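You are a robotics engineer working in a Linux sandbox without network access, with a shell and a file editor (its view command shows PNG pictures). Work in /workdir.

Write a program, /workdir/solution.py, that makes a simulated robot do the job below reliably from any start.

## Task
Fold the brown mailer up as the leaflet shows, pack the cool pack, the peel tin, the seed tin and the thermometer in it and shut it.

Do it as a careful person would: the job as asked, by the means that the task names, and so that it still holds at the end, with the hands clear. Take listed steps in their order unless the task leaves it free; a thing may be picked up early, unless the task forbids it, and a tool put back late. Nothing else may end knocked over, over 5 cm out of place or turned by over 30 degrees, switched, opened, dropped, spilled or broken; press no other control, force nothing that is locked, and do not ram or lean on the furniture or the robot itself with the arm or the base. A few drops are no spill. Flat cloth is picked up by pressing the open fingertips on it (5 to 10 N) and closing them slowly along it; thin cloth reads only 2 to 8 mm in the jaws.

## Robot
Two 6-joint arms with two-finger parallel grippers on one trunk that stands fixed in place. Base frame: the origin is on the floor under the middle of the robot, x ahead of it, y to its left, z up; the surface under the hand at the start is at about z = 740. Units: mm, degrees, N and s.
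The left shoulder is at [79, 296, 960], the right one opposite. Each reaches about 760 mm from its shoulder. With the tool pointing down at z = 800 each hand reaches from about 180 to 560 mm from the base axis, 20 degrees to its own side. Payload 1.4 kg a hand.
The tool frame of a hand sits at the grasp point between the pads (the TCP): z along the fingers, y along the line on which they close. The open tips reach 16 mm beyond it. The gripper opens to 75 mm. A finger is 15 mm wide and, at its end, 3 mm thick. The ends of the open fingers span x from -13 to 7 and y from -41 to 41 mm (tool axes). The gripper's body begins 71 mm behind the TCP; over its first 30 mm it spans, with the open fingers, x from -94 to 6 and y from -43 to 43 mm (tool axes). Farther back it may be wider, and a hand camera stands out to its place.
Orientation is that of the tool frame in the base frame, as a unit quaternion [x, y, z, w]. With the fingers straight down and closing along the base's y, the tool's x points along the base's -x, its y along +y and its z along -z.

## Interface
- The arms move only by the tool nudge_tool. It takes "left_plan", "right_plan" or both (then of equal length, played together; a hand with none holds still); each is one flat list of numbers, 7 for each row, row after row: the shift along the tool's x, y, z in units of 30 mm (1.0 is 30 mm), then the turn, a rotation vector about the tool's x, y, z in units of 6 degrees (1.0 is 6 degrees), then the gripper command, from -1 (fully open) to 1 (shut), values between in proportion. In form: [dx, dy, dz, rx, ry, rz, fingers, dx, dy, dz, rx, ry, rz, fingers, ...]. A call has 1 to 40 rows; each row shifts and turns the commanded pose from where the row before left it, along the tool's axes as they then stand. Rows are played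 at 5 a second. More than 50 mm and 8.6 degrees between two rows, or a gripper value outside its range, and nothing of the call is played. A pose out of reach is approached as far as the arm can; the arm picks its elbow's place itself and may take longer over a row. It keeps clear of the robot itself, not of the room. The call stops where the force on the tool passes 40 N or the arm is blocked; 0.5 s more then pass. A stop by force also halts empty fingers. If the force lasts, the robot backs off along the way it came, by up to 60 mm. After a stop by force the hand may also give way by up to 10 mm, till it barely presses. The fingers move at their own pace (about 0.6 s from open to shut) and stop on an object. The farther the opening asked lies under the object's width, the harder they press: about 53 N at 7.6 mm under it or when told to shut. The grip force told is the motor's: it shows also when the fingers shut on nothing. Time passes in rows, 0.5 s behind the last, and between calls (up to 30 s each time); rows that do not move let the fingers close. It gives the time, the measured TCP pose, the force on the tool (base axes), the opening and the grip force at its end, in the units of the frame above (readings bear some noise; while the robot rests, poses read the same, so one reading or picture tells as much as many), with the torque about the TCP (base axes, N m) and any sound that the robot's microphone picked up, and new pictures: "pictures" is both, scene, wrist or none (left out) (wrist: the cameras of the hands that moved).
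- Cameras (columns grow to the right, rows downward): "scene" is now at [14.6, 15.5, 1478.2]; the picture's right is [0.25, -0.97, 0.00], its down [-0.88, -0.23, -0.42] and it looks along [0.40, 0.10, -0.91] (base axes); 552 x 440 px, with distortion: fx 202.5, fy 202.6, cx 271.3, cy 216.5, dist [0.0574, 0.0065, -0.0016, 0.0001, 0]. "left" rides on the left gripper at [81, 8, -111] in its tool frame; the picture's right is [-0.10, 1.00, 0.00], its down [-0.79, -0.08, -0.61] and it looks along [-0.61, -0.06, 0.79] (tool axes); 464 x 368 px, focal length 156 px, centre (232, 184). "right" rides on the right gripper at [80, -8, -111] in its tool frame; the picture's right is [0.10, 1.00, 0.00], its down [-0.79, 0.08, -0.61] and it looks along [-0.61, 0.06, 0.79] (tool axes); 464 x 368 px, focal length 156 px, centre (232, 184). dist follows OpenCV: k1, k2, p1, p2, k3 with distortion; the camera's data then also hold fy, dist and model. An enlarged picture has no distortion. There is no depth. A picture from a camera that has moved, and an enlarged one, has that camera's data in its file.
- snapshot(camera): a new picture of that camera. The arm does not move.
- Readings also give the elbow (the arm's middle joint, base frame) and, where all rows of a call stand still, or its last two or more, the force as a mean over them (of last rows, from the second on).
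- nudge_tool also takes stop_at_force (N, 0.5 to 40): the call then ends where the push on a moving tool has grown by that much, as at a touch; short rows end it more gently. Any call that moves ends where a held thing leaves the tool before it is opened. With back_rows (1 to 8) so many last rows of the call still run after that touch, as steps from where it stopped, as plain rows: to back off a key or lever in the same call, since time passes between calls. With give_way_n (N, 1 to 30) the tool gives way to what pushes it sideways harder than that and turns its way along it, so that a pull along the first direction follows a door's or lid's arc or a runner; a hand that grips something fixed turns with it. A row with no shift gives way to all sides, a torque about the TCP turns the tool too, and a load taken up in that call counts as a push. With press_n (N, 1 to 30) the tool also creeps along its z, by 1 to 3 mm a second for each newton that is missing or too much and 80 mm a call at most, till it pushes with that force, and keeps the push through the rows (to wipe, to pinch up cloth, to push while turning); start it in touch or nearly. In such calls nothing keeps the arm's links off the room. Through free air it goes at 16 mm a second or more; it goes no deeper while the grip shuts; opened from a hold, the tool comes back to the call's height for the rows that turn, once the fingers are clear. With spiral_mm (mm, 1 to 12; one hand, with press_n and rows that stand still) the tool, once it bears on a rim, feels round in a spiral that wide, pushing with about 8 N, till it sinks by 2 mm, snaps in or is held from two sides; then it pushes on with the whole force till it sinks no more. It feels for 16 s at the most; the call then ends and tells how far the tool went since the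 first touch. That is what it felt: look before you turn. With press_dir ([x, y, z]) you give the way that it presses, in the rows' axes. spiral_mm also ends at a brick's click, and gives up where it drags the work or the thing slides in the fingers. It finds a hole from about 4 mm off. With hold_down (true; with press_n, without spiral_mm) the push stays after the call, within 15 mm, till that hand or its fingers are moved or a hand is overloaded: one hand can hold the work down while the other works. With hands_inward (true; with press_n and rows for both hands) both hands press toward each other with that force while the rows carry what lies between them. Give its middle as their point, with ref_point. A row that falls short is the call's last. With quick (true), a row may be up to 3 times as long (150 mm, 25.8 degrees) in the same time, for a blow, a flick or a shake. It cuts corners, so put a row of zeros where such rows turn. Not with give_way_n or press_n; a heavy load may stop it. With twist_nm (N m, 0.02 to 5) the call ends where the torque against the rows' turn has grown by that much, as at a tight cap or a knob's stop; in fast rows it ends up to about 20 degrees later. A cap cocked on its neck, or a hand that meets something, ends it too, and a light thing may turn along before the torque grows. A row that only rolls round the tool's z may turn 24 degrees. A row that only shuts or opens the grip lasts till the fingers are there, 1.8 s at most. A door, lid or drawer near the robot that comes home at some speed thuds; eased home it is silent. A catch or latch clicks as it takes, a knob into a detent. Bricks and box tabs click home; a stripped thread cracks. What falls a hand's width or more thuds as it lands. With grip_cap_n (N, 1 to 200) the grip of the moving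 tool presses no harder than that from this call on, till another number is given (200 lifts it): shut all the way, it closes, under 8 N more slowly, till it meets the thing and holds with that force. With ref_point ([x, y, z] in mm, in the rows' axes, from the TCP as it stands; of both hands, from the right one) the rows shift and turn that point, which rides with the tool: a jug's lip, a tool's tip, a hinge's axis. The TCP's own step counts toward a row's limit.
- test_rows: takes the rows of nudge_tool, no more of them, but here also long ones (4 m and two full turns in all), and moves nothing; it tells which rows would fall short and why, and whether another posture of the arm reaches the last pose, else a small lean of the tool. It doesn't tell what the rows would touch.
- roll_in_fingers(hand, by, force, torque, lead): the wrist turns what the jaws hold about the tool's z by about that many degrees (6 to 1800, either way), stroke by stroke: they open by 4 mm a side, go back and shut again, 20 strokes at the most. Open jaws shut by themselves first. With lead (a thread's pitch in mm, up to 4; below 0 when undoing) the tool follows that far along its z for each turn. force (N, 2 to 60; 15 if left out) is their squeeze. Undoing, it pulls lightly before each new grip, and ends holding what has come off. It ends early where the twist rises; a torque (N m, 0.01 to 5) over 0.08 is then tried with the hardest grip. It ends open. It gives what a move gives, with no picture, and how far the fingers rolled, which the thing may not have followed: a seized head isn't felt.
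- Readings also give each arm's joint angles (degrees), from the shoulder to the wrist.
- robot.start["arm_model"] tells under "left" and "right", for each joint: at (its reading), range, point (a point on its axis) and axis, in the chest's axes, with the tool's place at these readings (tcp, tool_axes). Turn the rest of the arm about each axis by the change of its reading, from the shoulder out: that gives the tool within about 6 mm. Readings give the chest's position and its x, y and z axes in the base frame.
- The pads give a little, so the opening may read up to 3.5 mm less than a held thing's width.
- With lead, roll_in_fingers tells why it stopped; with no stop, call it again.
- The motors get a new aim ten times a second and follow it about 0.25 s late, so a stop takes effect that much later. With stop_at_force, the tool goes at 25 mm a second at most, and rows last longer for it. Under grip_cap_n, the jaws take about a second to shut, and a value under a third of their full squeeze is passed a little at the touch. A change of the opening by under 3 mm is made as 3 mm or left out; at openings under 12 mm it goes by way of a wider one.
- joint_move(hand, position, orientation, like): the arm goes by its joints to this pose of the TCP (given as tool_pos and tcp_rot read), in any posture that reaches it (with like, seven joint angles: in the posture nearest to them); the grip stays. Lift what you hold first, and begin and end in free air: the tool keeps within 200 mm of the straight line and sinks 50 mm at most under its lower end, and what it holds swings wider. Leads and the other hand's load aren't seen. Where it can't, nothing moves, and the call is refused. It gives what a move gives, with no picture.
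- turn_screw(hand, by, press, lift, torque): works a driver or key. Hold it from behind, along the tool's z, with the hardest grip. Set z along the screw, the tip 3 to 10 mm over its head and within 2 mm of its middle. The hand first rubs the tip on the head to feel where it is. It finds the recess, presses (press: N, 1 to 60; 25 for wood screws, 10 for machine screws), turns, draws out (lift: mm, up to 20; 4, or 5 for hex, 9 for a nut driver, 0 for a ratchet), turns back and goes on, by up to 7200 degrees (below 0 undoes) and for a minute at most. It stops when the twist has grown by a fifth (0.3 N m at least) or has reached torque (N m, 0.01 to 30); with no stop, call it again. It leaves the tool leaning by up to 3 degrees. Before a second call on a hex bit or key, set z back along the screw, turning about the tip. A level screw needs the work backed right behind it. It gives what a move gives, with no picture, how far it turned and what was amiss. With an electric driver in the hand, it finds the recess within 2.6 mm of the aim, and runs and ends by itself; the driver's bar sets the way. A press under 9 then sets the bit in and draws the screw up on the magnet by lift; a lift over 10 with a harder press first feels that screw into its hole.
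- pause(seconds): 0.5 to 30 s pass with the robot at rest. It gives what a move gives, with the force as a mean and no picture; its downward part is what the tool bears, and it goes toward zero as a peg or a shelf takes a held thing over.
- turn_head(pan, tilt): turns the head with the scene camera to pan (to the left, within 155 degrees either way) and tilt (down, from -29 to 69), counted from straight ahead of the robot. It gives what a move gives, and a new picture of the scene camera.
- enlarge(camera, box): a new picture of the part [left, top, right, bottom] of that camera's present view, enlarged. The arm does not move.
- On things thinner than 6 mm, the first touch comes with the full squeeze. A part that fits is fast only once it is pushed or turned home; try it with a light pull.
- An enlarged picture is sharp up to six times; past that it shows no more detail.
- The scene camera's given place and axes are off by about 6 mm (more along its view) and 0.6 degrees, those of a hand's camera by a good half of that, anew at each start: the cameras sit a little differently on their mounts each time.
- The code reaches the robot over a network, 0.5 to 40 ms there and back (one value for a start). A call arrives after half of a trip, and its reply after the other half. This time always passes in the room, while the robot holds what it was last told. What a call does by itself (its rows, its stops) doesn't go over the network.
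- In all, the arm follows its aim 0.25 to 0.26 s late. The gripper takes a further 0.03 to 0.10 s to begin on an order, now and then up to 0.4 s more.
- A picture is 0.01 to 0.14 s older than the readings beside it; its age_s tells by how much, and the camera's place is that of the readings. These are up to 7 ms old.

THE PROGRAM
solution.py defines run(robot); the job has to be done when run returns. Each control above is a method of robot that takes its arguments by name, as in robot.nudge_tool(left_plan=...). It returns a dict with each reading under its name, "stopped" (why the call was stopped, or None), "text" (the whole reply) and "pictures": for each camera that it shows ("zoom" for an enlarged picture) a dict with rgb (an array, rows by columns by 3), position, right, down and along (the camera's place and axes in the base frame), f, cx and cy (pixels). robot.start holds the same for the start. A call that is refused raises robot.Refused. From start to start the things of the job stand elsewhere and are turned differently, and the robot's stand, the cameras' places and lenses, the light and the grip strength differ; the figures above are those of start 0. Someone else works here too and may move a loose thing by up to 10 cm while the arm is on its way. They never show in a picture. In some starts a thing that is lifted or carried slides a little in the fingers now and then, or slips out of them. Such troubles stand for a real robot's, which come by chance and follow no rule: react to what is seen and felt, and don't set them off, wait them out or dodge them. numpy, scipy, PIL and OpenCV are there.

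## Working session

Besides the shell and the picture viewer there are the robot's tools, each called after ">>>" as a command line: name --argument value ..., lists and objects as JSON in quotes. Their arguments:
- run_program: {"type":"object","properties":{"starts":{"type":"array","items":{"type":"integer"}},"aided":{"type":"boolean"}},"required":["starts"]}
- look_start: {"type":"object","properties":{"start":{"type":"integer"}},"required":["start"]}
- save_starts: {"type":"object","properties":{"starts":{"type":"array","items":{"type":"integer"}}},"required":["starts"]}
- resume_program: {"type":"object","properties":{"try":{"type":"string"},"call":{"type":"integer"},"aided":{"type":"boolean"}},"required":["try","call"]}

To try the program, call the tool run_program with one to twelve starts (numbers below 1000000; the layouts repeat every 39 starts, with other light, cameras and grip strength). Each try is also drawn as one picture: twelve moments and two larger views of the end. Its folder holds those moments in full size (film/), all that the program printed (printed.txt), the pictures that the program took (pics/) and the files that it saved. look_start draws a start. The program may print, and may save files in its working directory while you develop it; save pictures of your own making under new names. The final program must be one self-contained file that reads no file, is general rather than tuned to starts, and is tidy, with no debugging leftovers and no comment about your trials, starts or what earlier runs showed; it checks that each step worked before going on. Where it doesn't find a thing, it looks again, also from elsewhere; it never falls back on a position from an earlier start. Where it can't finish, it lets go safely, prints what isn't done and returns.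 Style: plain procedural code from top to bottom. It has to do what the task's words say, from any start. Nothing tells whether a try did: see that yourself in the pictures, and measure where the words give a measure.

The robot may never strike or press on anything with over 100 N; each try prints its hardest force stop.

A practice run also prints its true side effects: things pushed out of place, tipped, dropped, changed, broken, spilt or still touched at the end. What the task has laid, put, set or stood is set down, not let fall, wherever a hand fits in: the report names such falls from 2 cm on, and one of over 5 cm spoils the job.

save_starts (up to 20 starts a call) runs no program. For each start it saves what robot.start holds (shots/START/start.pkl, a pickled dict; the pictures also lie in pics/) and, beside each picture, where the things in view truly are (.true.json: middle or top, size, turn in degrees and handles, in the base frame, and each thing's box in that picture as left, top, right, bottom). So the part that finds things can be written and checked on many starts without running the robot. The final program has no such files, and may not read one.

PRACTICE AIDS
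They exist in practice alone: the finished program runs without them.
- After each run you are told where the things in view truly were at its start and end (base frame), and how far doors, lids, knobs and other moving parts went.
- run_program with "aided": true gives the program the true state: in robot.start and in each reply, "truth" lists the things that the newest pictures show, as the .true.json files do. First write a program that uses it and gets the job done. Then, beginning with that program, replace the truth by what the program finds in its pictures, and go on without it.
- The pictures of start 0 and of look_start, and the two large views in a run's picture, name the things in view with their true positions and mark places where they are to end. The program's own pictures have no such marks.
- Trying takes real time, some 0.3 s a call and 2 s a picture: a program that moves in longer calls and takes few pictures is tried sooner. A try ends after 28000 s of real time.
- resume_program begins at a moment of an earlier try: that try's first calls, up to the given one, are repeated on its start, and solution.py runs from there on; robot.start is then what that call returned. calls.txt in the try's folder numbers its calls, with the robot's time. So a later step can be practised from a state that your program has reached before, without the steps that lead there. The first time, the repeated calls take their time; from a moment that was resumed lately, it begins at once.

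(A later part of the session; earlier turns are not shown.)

>>> run_program --starts '[24]' --aided true

```text
start 24: the program ran to its end; ended at 482 s after 253 calls; force stops 0; side effects: none; picture: runs/070_start24/film.png
truly, at the start (base frame, mm): brown mailer middle [415.0, -8.0, 741.0], turned -72.0 degrees; cool pack middle [483.0, 480.0, 749.0], turned -146.0 degrees; brown mailer inside top [419.0, -6.0, 743.0], turned -72.0 degrees; peel tin middle [507.0, 230.0, 749.0], turned -20.0 degrees; seed tin middle [605.0, -152.0, 749.0], turned -138.0 degrees; thermometer middle [508.0, -346.0, 748.0], turned -20.0 degrees; brown mailer right front ear middle [372.0, -143.0, 741.0], turned to -0.0 degrees (shut 90.0, open 0.0); brown mailer left inner wall middle [357.0, 170.0, 741.0], turned to 0.0 degrees (shut 90.0, open 0.0); brown mailer right inner wall middle [474.0, -185.0, 741.0], turned to 0.0 degrees (shut 90.0, open 0.0); brown mailer right wall top middle [464.0, -155.0, 741.0], turned to 0.0 degrees (shut 90.0, open 0.0); brown mailer left wall top middle [367.0, 139.0, 741.0], turned to 0.0 degrees (shut 90.0, open 0.0); brown mailer right outer wall middle [454.0, -124.0, 741.0], turned to -0.0 degrees (shut 90.0, open 0.0)
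truly, at the end (base frame, mm): brown mailer middle [396.0, 6.0, 741.0], turned -91.0 degrees; cool pack middle [483.0, 480.0, 749.0], turned -146.0 degrees; brown mailer inside top [400.0, 6.0, 743.0], turned -91.0 degrees; peel tin middle [407.0, 391.0, 749.0], turned -5.0 degrees; seed tin middle [414.0, -418.0, 749.0], turned -123.0 degrees; thermometer middle [508.0, -346.0, 748.0], turned -20.0 degrees; brown mailer left inner wall middle [397.0, 192.0, 742.0], turned to 0.1 degrees (shut 90.0, open 0.0); brown mailer right inner wall middle [394.0, -181.0, 742.0], turned to -0.1 degrees (shut 90.0, open 0.0); brown mailer left front ear middle [328.0, 121.0, 767.0], turned to -13.4 degrees (shut 90.0, open 0.0); brown mailer left wall top middle [397.0, 161.0, 742.0], turned to 0.2 degrees (shut 90.0, open 0.0); brown mailer right wall top middle [394.0, -149.0, 742.0], turned to -0.1 degrees (shut 90.0, open 0.0); brown mailer left outer wall middle [397.0, 128.0, 742.0], turned to 0.0 degrees (shut 90.0, open 0.0); brown mailer right front ear middle [356.0, -83.0, 774.0], turned to 92.5 degrees (shut 90.0, open 0.0); brown mailer right outer wall middle [394.0, -117.0, 742.0], turned to 0.5 degrees (shut 90.0, open 0.0); brown mailer right back ear middle [434.0, -87.0, 775.0], turned to 84.5 degrees (shut 90.0, open 0.0); brown mailer left back ear middle [465.0, 119.0, 767.0], turned to -12.6 degrees (shut 90.0, open 0.0)
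truly, parts that move: brown mailer right front ear turns from 90 (shut) to 0 (open) degrees: -0 at the start, -29.2 to 158.4 on the way, 92.5 at the end; brown mailer left inner wall turns from 90 (shut) to 0 (open) degrees: 0 at the start, 0 to 0.1 on the way, 0.1 at the end; brown mailer right inner wall turns from 90 (shut) to 0 (open) degrees: 0 at the start, -0.1 to 0.1 on the way, -0.1 at the end; brown mailer right wall top turns from 90 (shut) to 0 (open) degrees: 0 at the start, -0.2 to 0 on the way, -0.1 at the end; brown mailer left wall top turns from 90 (shut) to 0 (open) degrees: 0 at the start, 0 to 0.3 on the way, 0.2 at the end; brown mailer right outer wall turns from 90 (shut) to 0 (open) degrees: -0 at the start, -0.1 to 0.6 on the way, 0.5 at the end; brown mailer left outer wall turns from 90 (shut) to 0 (open) degrees: -0 at the start, -0.6 to 0.3 on the way, 0 at the end; brown mailer left back ear turns from 90 (shut) to 0 (open) degrees: 0 at the start, -27.8 to 0.3 on the way, -12.6 at the end
=101
74 slide [287.7 -33.7 -56.9] {'left': array([-118. ,   85. ,    2.8]), 'right': array([190. , -33. ,   2.8])}
80 look [309. -26. -62.] err [-2.8 -0.7 -0. ] tilt 0 
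80 slide [344.6 -60.1  -4. ] {'left': array([-50. , 170. ,   2.8]), 'right': array([118. , -85. ,   2.8])}
86 look [294. -52. -29.] err [-1.9 -1.  -0.3] tilt 0 
86 slide [361.  -59.5   8. ] {'left': array([-45. , 250. ,   2.8]), 'right': array([ 50. , -90. ,   2.8])}
94 look [324. -66.  -4.] err [-1.9 -1.2 -0.7] tilt 0 
94 slide [356.1 -59.2   3.7] {'left': array([-45. , 250. ,   2.8]), 'right': array([ 50. , -90. ,   2.8])}
102 look [341. -64.   1.] err [-2.8 -0.7 -0.1] tilt 0 
102 MARK finding out where the hands are t=150
129 look [341. -64.   1.] err [-2.8 -0.7 -0.1] tilt 0 
130 calibrated 8 8 cost 103 eye [ 1.6 -2.4 10.2] [-0.5 -0.   0.4] [ 0.3 -0.1 -0.1 -0.5  0.2 -2.7] [ 0.1  0.4 -0.5  1.2  1.9 -0.9]
132 look [341. -64.   1.] err [-2.7 -1.3 -0.2] tilt 0 
132 MARK lifting the front wall t=188
136 pinch -3.7 r [-38.8 -89.1  -0.2] miss [-3.8 -3.6  0.3] F [ 1.8 -2.7 22.2] w 57.2
140 tilted 40 51.5
146 look [340. -72.   1.] err [-1.7 -1.5 -0.8] tilt 0 front:15/16
146 MARK lifting the tuck flap t=215
150 pinch -3.7 l [ -2.3 253.8  -0.5] miss [-2.3  3.6 -0. ] F [ 2.7  2.7 19.8] w 52.5
154 tilted 40 48.4
156 STOPPED stopped in row 6 (left hand): the held thing left the tool; the commanded pose i
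163 look [343. -70.   2.] err [-2.4 -0.9 -0.8] tilt 0 tuck:22/22
163 MARK folding the back wall up t=244
183 look [340. -77.   1.] err [-2.9 -0.6 -0.2] tilt 0 back:87/84 lid:-30/-25 tuck:20/17
183 MARK folding the front wall up t=290
184 TILTED left 14
192 TILTED left 14
196 look [339. -70.   0.] err [-3.4  2.4 -0.9] tilt 0 front:82/87 back:87/82 lid:-31/-25 feR:0/-14 feL:0/-14
196 MARK turning the mailer to face the robot t=329
196 TILTED left 12
205 look [392.   2. -90.] err [-1.8 -2.  -1. ] tilt 0 front:66 back:79 lid:-26 tuck:20 feR:0/-14 feL:0/-14 beL:0/-13
205 MARK folding the right ears in t=350
220 look [392.   4. -91.] err [-3.  -2.3  0. ] tilt 0 front:67 back:76 lid:-28 feR:0/88 beR:84/85 feL:0/-13 beL:0/-13
231 look [393.   4. -91.] err [-2.3 -2.3  0. ] tilt 0 front:67 back:76 lid:-26 feR:0/92 beR:84/84 feL:0/-13 beL:0/-13
242 look [393.   3. -91.] err [-2.3 -3.   0. ] tilt 0 front:67 back:75 lid:-25 feR:0/92 beR:84/84 feL:0/-13 beL:0/-13
253 look [393.   3. -91.] err [-3.3 -2.7 -0.2] tilt 0 front:67 back:75 lid:-25 feR:0/92 beR:84/84 feL:0/-13 beL:0/-13
Not done: folding the right ears in
```

```bash
cd /workdir && ls && wc -l src/*.py dev/*.py && cat build.py && ls runs | tail -5
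```

```text
__pycache__
act.py
build.py
cal0.py
dall.sh
dev
dev0.py
dev1.py
dry.py
ds.py
e1.py
e10.py
e2.py
e3.py
e4.py
e5.py
e6.py
e7.py
e8.py
e9.py
geo.py
job.py
kin.py
lib.py
mk.sh
mont.py
motion.py
ndry.py
nlib.py
old
ov.py
pics
runs
shots
solution.py
src
start0
t1.py
t10.py
t11.py
t12.py
t13.py
t2.py
t3.py
t4.py
t5.py
t6.py
t7.py
t8.py
t9.py
tmp
top.py
trk.py
tt.py
u1.py
u2.py
u3.py
u4.py
u5.py
u6.py
u7.py
u8.py
vis0.py
x1.py
   76 src/a_base.py
   99 src/b_mailer.py
  272 src/c_arm.py
  210 src/d_sight.py
  104 src/e_calibrate.py
  211 src/f_things.py
  195 src/g_blank.py
   86 src/h_sides.py
  107 src/i_lid.py
  132 src/z_run.py
   58 dev/dev.py
 1550 total
import sys, glob, re
src = '\n\n'.join(open(f).read().strip('\n') + '\n' for f in sorted(glob.glob('/workdir/src/*.py')))
if sys.argv[1:] == ['final']:
    src = ''.join(l for l in src.splitlines(True) if not l.lstrip().startswith('dbg('))
    assert 'dbg' not in src
else:
    src += '\n' + open('/workdir/dev/dev.py').read() + ''.join('\n' + open(f).read() for f in sys.argv[1:])
open('/workdir/solution.py', 'w').write(src)
compile(src, 'solution.py', 'exec')
069_start14
069_start22
069_start36
069_start6
070_start24
```

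```bash
cd /workdir && cat src/a_base.py src/b_mailer.py
```

```text
"""Folds the brown mailer up, packs the four things in it and shuts it."""
import re

import cv2
import numpy as np
from numpy.linalg import inv, norm
from scipy.ndimage import map_coordinates
from scipy.optimize import least_squares
from scipy.spatial.transform import Rotation

G = {}  # what is known of the robot, the mailer and the things
UP = np.array([0, 0, 1.0])


class Stopped(Exception):
    """A move was cut short, or did not have its effect; the step is to be tried again."""


class Unfinished(Exception):
    """A step cannot be brought off."""


# ---------------------------------------------------------------- geometry

def sn(deg):
    return np.sin(np.radians(deg))


def cs(deg):
    return np.cos(np.radians(deg))


def azimuth(v):
    return np.degrees(np.arctan2(v[1], v[0]))


def wrapped(deg, period=360):
    return (deg + period / 2) % period - period / 2


def rot(axis, deg):
    x, y, z = np.asarray(axis, float) / norm(axis)
    K = np.array([[0, -z, y], [z, 0, -x], [-y, x, 0]])
    return np.eye(3) + sn(deg) * K + (1 - cs(deg)) * K @ K


def rotvec(R):
    return Rotation.from_matrix(R).as_rotvec()


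def pose(R, p):
    T = np.eye(4)
    T[:3, :3], T[:3, 3] = R, p
    return T


def shift(p):
    return pose(np.eye(3), p)


def twist(x):
    return pose(Rotation.from_rotvec(x[3:]).as_matrix(), x[:3])


def xf(T, points):
    return np.asarray(points, float) @ T[:3, :3].T + T[:3, 3]


def between(A, B, t):
    turn = Rotation.from_rotvec(t * rotvec(A[:3, :3].T @ B[:3, :3])).as_matrix()
    return pose(A[:3, :3] @ turn, A[:3, 3] + t * (B[:3, 3] - A[:3, 3]))


def gap(A, B):
    """How many millimetres and degrees two poses lie apart."""
    return np.array([norm(A[:3, 3] - B[:3, 3]), np.degrees(norm(rotvec(A[:3, :3].T @ B[:3, :3])))])


# ---------------------------------------------------------------- the mailer
# Its frame: origin on the table under the middle of its floor, u to the right, v toward the lid.

TABLE = 740.0
CARD = 2.8
MIDDLE = np.array([0, 60, CARD])  # of the flat blank


def mirrored(points, su=-1, sv=1):
    return [(su * u, sv * v) for u, v in points]


def rect(u0, u1, v0, v1):
    return [(u0, v0), (u1, v0), (u1, v1), (u0, v1)]


def both_halves(points):
    return points + mirrored(points)[::-1]


NOTCH = [(2, -104), (7.4, -107), (10.5, -114.5)]
EAR = [(90, 60), (138, 60), (141.7, 63.3), (141.7, 96.3), (117, 110.5), (90, 112.3)]
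WING = [(82.2, 117.5), (93, 120), (104, 126.5), (117, 141), (131, 163.5), (131, 200.5), (82.2, 217.5)]
TUCK = [(77.2, 224), (77.2, 254.5), (75.5, 263), (70.8, 270), (63.6, 274.8), (55.2, 276.5)]
INNER = [(158.1, -54.2), (213.5, -51), (213.5, 51), (158.1, 54.2)]

# panel: the panel that it hangs on, a point of their crease, the way out from the crease, the outline when flat
PANELS = {'floor': (None, None, None, rect(-93.2, 93.2, -56.5, 56.5)),
          'front': ('floor', (0, -56.5), (0, -1), both_halves(NOTCH + [(90, -114.5), (90, -56.5)])),
          'back': ('floor', (0, 56.5), (0, 1), rect(-90, 90, 56.5, 114.4)),
          'lid': ('back', (0, 114.4), (0, 1), rect(-82.2, 82.2, 114.4, 224)),
          'tuck': ('lid', (0, 224), (0, 1), both_halves(TUCK))}
END = {1: ' right', -1: ' left'}
for s, end in END.items():
    PANELS['front ear' + end] = ('front', (90 * s, 0), (s, 0), mirrored(EAR, s, -1))
    PANELS['back ear' + end] = ('back', (90 * s, 0), (s, 0), mirrored(EAR, s))
    PANELS['outer' + end] = ('floor', (93.2 * s, 0), (s, 0), rect(93.2 * s, 151.3 * s, -57.7, 57.7))
    PANELS['top' + end] = ('outer' + end, (151.3 * s, 0), (s, 0), rect(151.3 * s, 158.1 * s, -54.5, 54.5))
    PANELS['inner' + end] = ('top' + end, (158.1 * s, 0), (s, 0), mirrored(INNER, s))
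    PANELS['wing' + end] = ('lid', (82.2 * s, 0), (s, 0), mirrored(WING, s))


def flat(x, y, yaw):
    return pose(rot(UP, yaw), [x, y, TABLE])


def place_of(B):
    return np.array([B[0, 3], B[1, 3], np.degrees(np.arctan2(B[1, 0], B[0, 0]))])


def fold(name):
    """The angle of a panel's crease, as last seen."""
    return G['folds'].get(name, 0)


def frames(folds):
    """For each panel, where its points of the flat blank go when the creases are folded by these angles."""
    F = {'floor': np.eye(4)}
    for name, (parent, c, out, _) in PANELS.items():
        if parent:
            R, c = rot([out[1], -out[0], 0], folds.get(name, 0)), np.array([*c, CARD / 2])
            F[name] = F[parent] @ pose(R, c - R @ c)
    return F


def panel_map():
    """The flat blank in half millimetres, each panel filled with its number, from 1 on."""
    image = np.zeros((1200, 1200), np.uint8)
    for i, panel in enumerate(PANELS.values()):
        cv2.fillPoly(image, [np.round(np.array(panel[3]) * 2 + 600).astype(np.int32)], i + 1)
    return image


PANEL_MAP = panel_map()


def panel_at(uv):
    k = np.clip(uv * 2 + 600.5, 0, 1199).astype(int)
    return PANEL_MAP[k[..., 1], k[..., 0]]


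def edge_points():
    """Points along the panels' edges: place, way out, panel, and how far it is to the next piece of card."""
    rows = []
    for i, panel in enumerate(PANELS.values()):
        corners = np.array(panel[3], float)
        for a, b in zip(corners, np.roll(corners, -1, 0)):
            n = max(1, round(norm(b - a) / 4))
            out = np.array([b[1] - a[1], a[0] - b[0]]) / norm(b - a)
            out *= -1 if panel_at((a + b) / 2 + 1.5 * out) == i + 1 else 1
            for p in a + np.outer((np.arange(n) + .5) / n, b - a):
                rows.append([*p, *out, i, next((d for d in range(1, 9) if panel_at(p + d * out)), 9)])
    rows = np.array(rows)
    return rows[:, :2], rows[:, 2:4], rows[:, 4].astype(int), rows[:, 5]


EDGE, EDGE_OUT, EDGE_PANEL, EDGE_GAP = edge_points()
```

```bash
cd /workdir && cat src/c_arm.py src/d_sight.py
```

```text
# ---------------------------------------------------------------- the arms

SIDE = {'left': 1, 'right': -1}
OTHER = {'left': 'right', 'right': 'left'}
TIP = np.array([0, 0, 16.0])
LIMITS = np.array([[-148, 173], [-88, 118], [2, 175], [-88, 88], [2, 178], [-118, 118]])
STIFFNESS = np.array([200, 330, 250, 27, 30, 10]) * np.pi / 180  # N m per degree
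PLAY = np.array([.12, .3, .12, .55, .6, .55])  # degrees by which friction makes a joint trail
SAG = np.array([0, .02, .13, .55, .7, 1.0])  # degrees per N m of weight that the readings do not show
MASSES = np.array([0, 1.4, 1.0, .45, .4, .7])
MOUNT = {'left': twist(np.array([80.45, 7.72, -111.41, -.496, -.5476, 1.6018])),
         'right': twist(np.array([80.48, -7.76, -110.64, -.5337, -.4833, 1.4155]))}
HAND_CORNERS = np.array([(x, y, z) for y in (-30, 30) for x, z in
                         ((6, 16), (-92, -56), (-94, -101), (97, -96), (97, -130), (-80, -200), (-8, -200))])


def forward(hand, q):
    """The tool's pose, and a point and the direction of each joint's axis."""
    s = SIDE[hand]
    points = np.array([[60, 300 * s, 919], [80, 300 * s, 960], [80, 300 * s, 1224],
                       [20, 300 * s, 1469], [-19.5, 300 * s, 1543], [20, 300 * s, 1543]])
    joints = np.array([[0, 0, -s], [0, 1, 0], [0, 1, 0], [0, 1, 0], [-s, 0, 0], [0, 1, 0]])
    T, P, A = np.eye(4), [], []
    for point, joint, angle in zip(points, joints, q):
        P.append(xf(T, point))
        A.append(T[:3, :3] @ joint)
        R = rot(joint, angle)
        T = T @ pose(R, point - R @ point)
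    return T @ pose([[1, 0, 0], [0, 0, -s], [0, s, 0]], [64, 133.7 * s, 1543]), np.array(P), np.array(A)


def inverse(hand, T):
    """The joint angles, elbow up, and how far they are from their limits: below 0 is out of reach."""
    s, x, z = SIDE[hand], T[:3, 0], T[:3, 2]
    wrist = T[:3, 3] - 166.3 * z - 44 * x - [60, 300 * s, 960]
    q1 = azimuth(wrist)
    out, across = np.array([cs(q1), sn(q1), 0]), np.array([-sn(q1), cs(q1), 0])
    pitch = azimuth([z[2], z @ out]) % 360
    r, h = wrist @ out - 20 - 74 * sn(pitch), wrist[2] - 74 * cs(pitch)
    upper, fore = 264, np.hypot(245, 60)
    bend = np.degrees(np.arccos(np.clip((r * r + h * h - upper ** 2 - fore ** 2) / (2 * upper * fore), -1, 1)))
    q2 = azimuth([h, r]) - azimuth([upper + fore * cs(bend), fore * sn(bend)])
    q3 = bend + azimuth([245, 60])
    q5 = np.degrees(np.arccos(np.clip(-s * (z @ across), -1, 1)))
    axis5 = out * cs(pitch) - UP * sn(pitch)
    q = np.array([-s * q1, q2, q3, pitch - q2 - q3, q5, azimuth([axis5 @ x, -s * (np.cross(axis5, x) @ z)])])
    return q, min((q - LIMITS[:, 0]).min(), (LIMITS[:, 1] - q).min(), (upper + fore - np.hypot(r, h)) / 2)


def room(hand, T):
    """How far a pose is from the arm's limits and from the robot's own stand; below 0 it cannot be taken."""
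    P = xf(T, HAND_CORNERS)
    return min(inverse(hand, T)[1], np.maximum(P[:, 0] - 162, P[:, 2] - 885).min() / 2)


def weight_torques(hand, q):
    T, P, A = forward(hand, q)
    centres = np.array([P[0], (P[1] + P[2]) / 2, (P[2] + P[3]) / 2, P[4], P[5], xf(T, [-35, 0, -100])])
    return np.array([np.cross(9.8e-3 * MASSES[j:] @ (centres[j:] - P[j]), -UP) @ A[j] for j in range(6)])


def joint_errors(errors, torques):
    """An arm's errors: six joint offsets, six of its camera's mount, six additions to the sag, three of its shoulder."""
    return errors[:6] + (SAG + errors[12:18]) * torques


def true_pose(hand, errors, q, torques):
    return shift(errors[18:]) @ forward(hand, q + joint_errors(errors, torques))[0]


def mount(hand, errors):
    return MOUNT[hand] @ twist(np.r_[errors[6:9], np.radians(errors[9:12])])


def reading(hand):
    return pose(Rotation.from_quat(G['reply'][hand + '_tcp_rot']).as_matrix(), G['reply'][hand + '_tool_pos'])


def where(hand):
    """The hand's true pose."""
    q = inverse(hand, reading(hand))[0]
    return true_pose(hand, G[hand]['errors'], q, weight_torques(hand, q))


def width(hand):
    return G['reply'][hand + '_grip_width']


# ---------------------------------------------------------------- moving
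# A goal holds a hand's pose T, the point of the tool that does the work, the force F there and the opening w.

def call(name, **arguments):
    reply = getattr(G['robot'], name)(**arguments)
    if 'left_tool_pos' in reply:
        G['reply'] = reply
    G['heard'] += reply.get('heard') or ''
    dbg(log(name, reply, args=arguments))
    return reply


def axes(z, x):
    """Tool axes with the fingers along z and the camera's side as near to x as can be."""
    z = np.array(z, float) / norm(z)
    x = x - z * (z @ x)
    return np.array([x / norm(x), np.cross(z, x) / norm(x), z]).T


def aim(lean, toward):
    """Fingers leant from straight down toward an azimuth, the camera trailing."""
    return rot(UP, toward) @ rot([0, -1, 0], lean) @ np.diag([-1, 1, -1])


def lowest(R):
    """The lowest point of the shut fingertips."""
    corners = np.array([(x, y, 16) for x in (-6, 6.5) for y in (-3, 3)])
    return corners[corners @ R[2] < (corners @ R[2]).min() + 1].mean(0)


def goal(R, p, point=TIP, F=(0, 0, 0), w=0):
    point = np.array(point, float)
    return dict(T=pose(R, p - R @ point), point=point, F=np.array(F, float), w=w)


def moved(g, T):
    return dict(g, T=T @ g['T'], F=T[:3, :3] @ g['F'])


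def at_mailer(*arguments, **named):
    """A goal given in the mailer's frame."""
    return moved(goal(*arguments, **named), G['B'])


def stay(hand, **changes):
    return dict(G[hand]['goal'], **changes)


def drawn_back(g, mm, up=0):
    return dict(moved(g, shift(up * UP - mm * g['T'][:3, 2])), F=np.zeros(3))


def take_stock(hand):
    """After a stop the robot aims the hand at where it is."""
    G[hand].update(goal=stay(hand, T=where(hand), F=np.zeros(3)), sent=reading(hand), adrift=True,
                   q=inverse(hand, reading(hand))[0])


def in_reach(hand, g):
    """The goal, tilted about its working point by the least that brings it within the arm's range."""
    p = xf(g['T'], g['point'])
    for tilt in range(0, 41, 2):
        turns = [rot([cs(a), sn(a), 0], tilt) for a in range(0, 360 if tilt else 1, 45)]
        T = max((pose(R, p - R @ p) @ g['T'] for R in turns), key=lambda T: room(hand, T))
        if room(hand, T) > 2:
            dbg(tilt and say('TILTED', hand, tilt))
            return dict(g, T=T)
    raise Stopped('out of reach')


def blend(hand, a, b, t, by_joints):
    g = {k: a[k] + t * (b[k] - a[k]) for k in ('point', 'F', 'w')}
    if by_joints and t < 1:
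        qa, qb = inverse(hand, a['T'])[0], inverse(hand, b['T'])[0]
        return in_reach(hand, dict(g, T=forward(hand, qa + t * (qb - qa))[0]))
    return dict(g, T=between(a['T'] @ shift(a['point']), b['T'] @ shift(b['point']), t) @ shift(-g['point']))


def command(hand, g):
    """The pose to ask for so that the goal comes true, in spite of the joints' errors, softness and friction."""
    arm = G[hand]
    q = inverse(hand, shift(-arm['errors'][18:]) @ g['T'])[0]
    _, P, A = forward(hand, q)
    torques = (np.cross((xf(g['T'], g['point']) - P) / 1e3, g['F']) * A).sum(1)
    q = q - joint_errors(arm['errors'], weight_torques(hand, q))
    arm.update(trailing=np.clip(arm['trailing'] + (q - arm['q']) / .4, -1, 1), q=q)
    return forward(hand, q + torques / STIFFNESS + PLAY * arm['trailing'])[0]


def rows_to(goals, mm, deg, by_joints):
    """The rows that take each hand from its last goal to the one given."""
    rows = {hand: [] for hand in goals}
    steps = max(max(*gap(stay(h)['T'], g['T']) / (mm, deg), norm(g['F'] - stay(h)['F']) / 8, 1) for h, g in goals.items())
    for t in np.linspace(0, 1, int(np.ceil(steps)) + 1)[1:]:
        now = {h: blend(h, stay(h), g, t, by_joints) for h, g in goals.items()}
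        asked = {h: command(h, g) for h, g in now.items()}
        parts = int(max(max(gap(G[h]['sent'], T) / (48, 8.4)) for h, T in asked.items())) + 1
        for h, T in asked.items():
            poses = [between(G[h]['sent'], T, k / parts) for k in range(parts + 1)]
            for D in (inv(A) @ B for A, B in zip(poses, poses[1:])):
                rows[h].append([*D[:3, 3] / 30, *np.degrees(rotvec(D[:3, :3])) / 6, np.clip(1 - now[h]['w'] / 37.5, -1, 1)])
            G[h]['sent'] = T
    for h, g in goals.items():
        G[h]['goal'] = g
    return rows


def drive(ways, mm=30, deg=7, settle=0, by_joints=False, carrying=False, **options):
    """Takes the hands through their goals together, so many mm and degrees a row; raises Stopped at a stop."""
    ways = {h: [in_reach(h, g) for g in (way if isinstance(way, list) else [way])] for h, way in ways.items()}
    pressing = {h: stay(h) for h in SIDE if h not in ways and norm(stay(h)['F'])}
    rows, ends = {h: [] for h in ways}, []
    for i in range(max(map(len, ways.values()))):
        for h, more in rows_to({h: way[min(i, len(way) - 1)] for h, way in ways.items()}, mm, deg, by_joints).items():
            rows[h] += more
        ends.append(len(rows[h]))
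    rows = {h: r + [[0] * 6 + r[-1][6:]] * settle for h, r in rows.items()}
    for first in range(0, ends[-1] + settle, 40):
        reply = call('nudge_tool', **{h + '_plan': np.ravel(r[first:first + 40]).tolist() for h, r in rows.items()}, **options)
        why = reply['stopped'] or ''
        short = [h for h in ways if h + ' hand out of reach' in reply['text']]
        for h in SIDE if why else short:
            take_stock(h)
        row = re.search(r'row (\d+)', why)
        if 'left the tool' in why and not carrying:  # card that leaves the fingers is no reason to stop
            done = np.searchsorted(ends, first + int(row[1])) if row else len(ends)
            rest = {h: way[min(done, len(way) - 1):] for h, way in ways.items()}
            return drive({**rest, **pressing}, mm, deg, settle, by_joints, **options)
        if why or short:
            raise Stopped(why or 'out of reach')


def travel(ways, **options):
    drive(ways, 42, 7.5, by_joints=True, **options)


def bear(hand, newtons):
    """Corrects the hand's height until it presses down that hard; returns by how much."""
    total = 0
    for _ in range(2):
        excess = G['reply'][hand + '_contact_force'][2] - newtons
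        if abs(excess) > 3.5:
            rise = np.clip(excess / 2.2, -5, 5)
            drive({hand: moved(stay(hand), shift(rise * UP))})
            total += rise
    return total


def above(g, height):
    """The goal with the fingertips lifted to that height over the table."""
    return dict(moved(g, shift((TABLE + height - xf(g['T'], TIP)[2]) * UP)), F=np.zeros(3))


def home(hand, w=75, out=310):
    return goal(aim(20, (out - 390) * .44 * SIDE[hand]), [295, out * SIDE[hand], 890], w=w)


def go_home(*hands, out=310):
    """Takes the hands out of the head camera's view of the work."""
    travel({h: home(h, stay(h)['w'], out) for h in hands or SIDE})
    for h in hands or SIDE:
        if G[h]['adrift']:
            T = G[h]['sent']
            call('joint_move', hand=h, position=T[:3, 3].tolist(), like=G['reply'][h + '_joint angles'],
                 orientation=Rotation.from_matrix(T[:3, :3]).as_quat().tolist())
            G[h]['adrift'] = False


def withdraw():
    """After a mishap: lets go, and draws the hands back and up and home."""
    for back, up in (60, 15), (20, 70), (0, 120):
        try:
            low = [h for h in SIDE if gap(stay(h)['T'], home(h)['T'])[0] > 60]
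            for h in low:
                drive({h: stay(h, F=np.zeros(3), w=max(width(h) + 12, stay(h)['w']) if width(h) > 1 else 0)}, grip_cap_n=200)
            for h in low:
                g = drawn_back(stay(h), back, up)
                drive({h: [g, above(g, max(150, xf(g['T'], TIP)[2] - TABLE))]})
            return go_home()
        except Stopped:
            continue
    raise Unfinished('the hands are caught')
# ---------------------------------------------------------------- pictures

def camera(p):
    return pose(Rotation.from_matrix(np.transpose([p['right'], p['down'], p['along']])).as_matrix(), p['position'])


def project(p, X):
    """The pixels of points in a picture."""
    d = xf(inv(p['pose']), X)
    return d[..., :2] / np.maximum(d[..., 2:], 1) * p['f'] + [p['cx'] - .5, p['cy'] - .5]


def on_table(p):
    """The point of the table's plane that each pixel shows."""
    rows, cols = np.indices(p['rgb'].shape[:2]) + .5
    d = np.dstack([(cols - p['cx']) / p['f'], (rows - p['cy']) / p['f'], np.ones_like(cols)]) @ p['pose'][:3, :3].T
    return p['pose'][:3, 3] + d * (TABLE - p['pose'][2, 3]) / np.minimum(d[..., 2:], -.01)


def zoom(centre, radius):
    """The head camera's picture of what lies within that radius of a point."""
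    head = G['head']
    size = head['size']
    half = size * np.clip(head['f'] * radius / xf(inv(head['pose']), centre)[2] / size[0], 1 / 12, .49)
    middle = np.clip(project(head, centre), half, size - half)
    p = call('enlarge', camera='scene', box=[*(middle - half), *(middle + half)])['pictures']['zoom']
    return dict(p, pose=camera(p) @ G['eye'])


def overview():
    return zoom([430, 0, TABLE], 740)


def hand_view(hand):
    p = call('snapshot', camera=hand)['pictures'][hand]
    return dict(p, pose=where(hand) @ mount(hand, G[hand]['errors']))


def blur(image, px):
    return cv2.GaussianBlur(np.float32(image), (0, 0), px)


def sample(image, q):
    return map_coordinates(image, [q[..., 1], q[..., 0]], order=1)


def grid(*ranges):
    return np.stack(np.meshgrid(*ranges, indexing='ij'), -1).reshape(-1, len(ranges))


def tints(p):
    """Brightness, red against blue and green against both, as logarithms."""
    r, g, b = np.log(blur(p['rgb'], .7) + 4).transpose(2, 0, 1)
    return np.dstack([(r + g + b) / 3, r - b, g - (r + b) / 2])


def arms_in(p):
    """The pixels in which an arm or the robot's stand may be."""
    mask = np.uint8(on_table(p)[..., 0] < 200)
    for hand in SIDE:
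        T, P, _ = forward(hand, inverse(hand, reading(hand))[0])
        fingers, rod = xf(T, [[0, -25, -10], [0, 25, -10]]), xf(T, [[0, 0, -118], [85, 0, -114]])
        for a, b, r in (P[2], P[3], 55), (P[3], P[4], 60), (P[5], xf(T, [-44, 0, -70]), 64), (*fingers, 30), (*rod, 22):
            for c in np.linspace(a, b, 8):
                cv2.circle(mask, project(p, c).astype(int), int(r * p['f'] / max(xf(inv(p['pose']), c)[2], 60)), 1, -1)
    return mask > 0


def against_table(p):
    """The tints, counted from those of the bare table in the same picture."""
    t = tints(p)
    bare = (on_table(p)[..., 0] > G['edge'] + 6) & (abs(t[..., :2] - G['grey'][:2]) < [.7, .15]).all(2)
    return t - (np.median(t[bare], 0) if bare.sum() > 500 else G['grey'])


def survey_table(p):
    """Finds the table's colour and its near edge."""
    t, X, arms = tints(p), on_table(p), arms_in(p)
    middle = t[(abs(X[..., 0] - 480) < 110) & (abs(X[..., 1]) < 520) & ~arms]
    G['grey'] = np.median(middle[abs(middle[:, 1] - np.percentile(middle[:, 1], 25)) < .1], 0)
    bare = (abs(t[..., :2] - G['grey'][:2]) < [.5, .13]).all(2)
    xs = np.arange(440, 203, -4)
    q = project(p, grid(xs, np.arange(-520, 521, 5), [TABLE]))
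    share = sample(np.float32(bare & ~arms), q).reshape(len(xs), -1).sum(1) / sample(np.float32(~arms), q).reshape(len(xs), -1).sum(1)
    G['edge'] = next((x for x, s in zip(xs, share) if s < .3), xs[-1])


def placed(points, places):
    """A set of points at each of many places (x, y, yaw) on the table."""
    (u, v, z), x, y, c, s = points.T, places[:, :1], places[:, 1:2], cs(places[:, 2:]), sn(places[:, 2:])
    return np.dstack([x + c * u - s * v, y + s * u + c * v, TABLE + z + 0 * x])


def gathered(p, image, points, places):
    """For each place, the mean of an image at the points."""
    return sample(image, project(p, placed(points, places))).mean(1)


def edge_strength(J, q, d):
    """How plain an edge is at the pixels q that runs in the directions d."""
    xx, xy, yy = (sample(j, q) for j in J)
    tx, ty = np.moveaxis(d, -1, 0) / (norm(d, axis=-1) + 1e-6)
    across, along = xx * ty * ty - 2 * xy * tx * ty + yy * tx * tx, xx * tx * tx + 2 * xy * tx * ty + yy * ty * ty
    return np.sqrt(np.maximum(across - .3 * along, 0))


def edge_tensor(t):
    gx, gy = (cv2.Sobel(t[..., :2], -1, *d, scale=1 / 8) for d in ((1, 0), (0, 1)))
    return [blur((a * b).sum(2), 1.2) for a, b in ((gx, gx), (gx, gy), (gy, gy))]


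# ---------------------------------------------------------------- finding the mailer and the angles of its creases

LOOPS = [np.array([(u, v, CARD / 2) for u, v in panel[3]]) for panel in PANELS.values()]
EDGE_AT = np.c_[EDGE, np.full(len(EDGE), CARD / 2), np.ones(len(EDGE))]
EDGE_ALONG = np.c_[-EDGE_OUT[:, 1], EDGE_OUT[:, 0], np.zeros((len(EDGE), 2))]


def card_points(folds, step=18):
    """Points spread over the card as it is folded."""
    P = grid(np.arange(-207, 208, step), np.arange(-108, 271, step), [CARD / 2])
    return np.concatenate([xf(F, P[panel_at(P[:, :2]) == i + 1]) for i, F in enumerate(frames(folds).values())])


def evidence(p):
    """What speaks for card at each pixel, the edges there, and whether the pixel is free of the arms."""
    t = against_table(p)
    brown = np.clip((t[..., 1] - .22) / .1, -1, 1)
    arms = cv2.morphologyEx(np.uint8((brown < -.3) & arms_in(p)), cv2.MORPH_OPEN, np.ones((5, 5)))
    known = 1 - blur(cv2.dilate(arms, np.ones((7, 7))), 1)
    return brown * known * np.where(on_table(p)[..., 0] > G['edge'] + 6, 1, brown < 0), edge_tensor(t), known


def agreement(p, seen, B, folds):
    """How well the outline and the visible edges of the mailer, so placed and folded, match a picture."""
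    brown, J, known = seen
    F = B @ np.array(list(frames(folds).values()))
    mask = np.zeros(brown.shape, np.uint8)
    for T, loop in zip(F, LOOPS):
        cv2.fillPoly(mask, [np.int32(project(p, xf(T, loop)) * 16)], 1, shift=4)
    X, D = (np.einsum('nij,nj->ni', F[EDGE_PANEL], A) for A in (EDGE_AT, EDGE_ALONG))
    eye, S = (inv(F) @ p['pose'][:, 3])[:, None, :3], X @ inv(F)[:, :3].transpose(0, 2, 1)
    t = (CARD / 2 - eye[..., 2]) / (S[..., 2] - eye[..., 2])
    met = panel_at(eye[..., :2] + t[..., None] * (S - eye)[..., :2]) == np.arange(1, len(F) + 1)[:, None]
    q = project(p, X[:, :3])
    d = project(p, (X + D)[:, :3]) - q
    weight = ~(met & (t < .995)).any(0) * sample(known, q) * np.where(EDGE_GAP > 1, 4, 1.2) * norm(d, axis=1)
    return weight @ (np.tanh(edge_strength(J, q, d) / .09) - .4) + .15 * cv2.mean(brown, mask)[0] * cv2.countNonZero(mask)


def fit_mailer(p, seen, B, folds, free):
    """The place and folds that match best; free gives the creases that may have changed, each with its range."""
    names = list(free)
    start = np.r_[place_of(B), [folds.get(name, 0) for name in names]]
    low, high = np.array([(-1e4, 1e4)] * 3 + list(free.values())).T
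    ways = list(np.diag([1, 1, .5] + [1] * len(names)))
    ways += [ways[3 + names.index(PANELS[name][0])] - ways[3 + i] for i, name in enumerate(names)
             if PANELS[name][0] in names and PANELS[name][2] == PANELS[PANELS[name][0]][2]]

    def state(x):
        return flat(*x[:3]), {**folds, **dict(zip(names, x[3:]))}

    def scan(x, way, steps):
        return max(np.unique(np.clip(x + np.outer(steps, way), low, high), axis=0),
                   key=lambda x: agreement(p, seen, *state(x)) - 3 * np.log(1 + ((x - start)[3:] / 10) ** 2).sum())

    x = start
    for step in 4, 2, 1.5, .7, .3:
        for _ in range(12):
            before = x
            for way in ways[:3]:
                x = scan(x, way, step * np.arange(-2, 3))
            if (x == before).all():
                break
        for way in ways[3:] if step < 4 else []:
            x = scan(x, way, np.arange(-99, 100, 3) if step > 1 else step * np.arange(-4, 5))
    return state(x)


def search_mailer(p, turns):
    """Looks for the mailer all over the table, turned by up to so many degrees from how it lay."""
    places = grid(np.arange(220, 640, 16), np.arange(-320, 360, 16), place_of(G['B'])[2] + np.arange(-turns, turns + 1, 9))
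    brown, points = blur(evidence(p)[0], 2), card_points(G['folds'])
    G['B'] = flat(*places[np.concatenate([gathered(p, brown, points, part) for part in np.array_split(places, 30)]).argmax()])


def mailer_view():
    X = xf(G['B'], card_points(G['folds']))
    middle = (X.min(0) + X.max(0)) / 2
    return zoom(middle, 1.25 * norm(X - middle, axis=1).max() + 40)


def look(free=None):
    """Measures where the mailer is and how the free creases stand."""
    for turns in 27, 180, 180, 0:
        p = mailer_view()
        seen = evidence(p)
        B, folds = fit_mailer(p, seen, G['B'], G['folds'], free or {})
        points, place = card_points(folds), place_of(B)[None]
        cover = gathered(p, seen[0], points, place)[0] / (gathered(p, abs(seen[0]), points, place)[0] + .02)
        dbg(cover < .85 and say('COVER %.2f' % cover))
        if cover > .7:
            moved_by = gap(B, G['B'])
            G.update(B=B, folds=folds)
            dbg(report('look', free))
            return moved_by
        if turns:
            go_home(out=480)
            search_mailer(overview(), turns)
    raise Unfinished('the mailer is not to be found')
```

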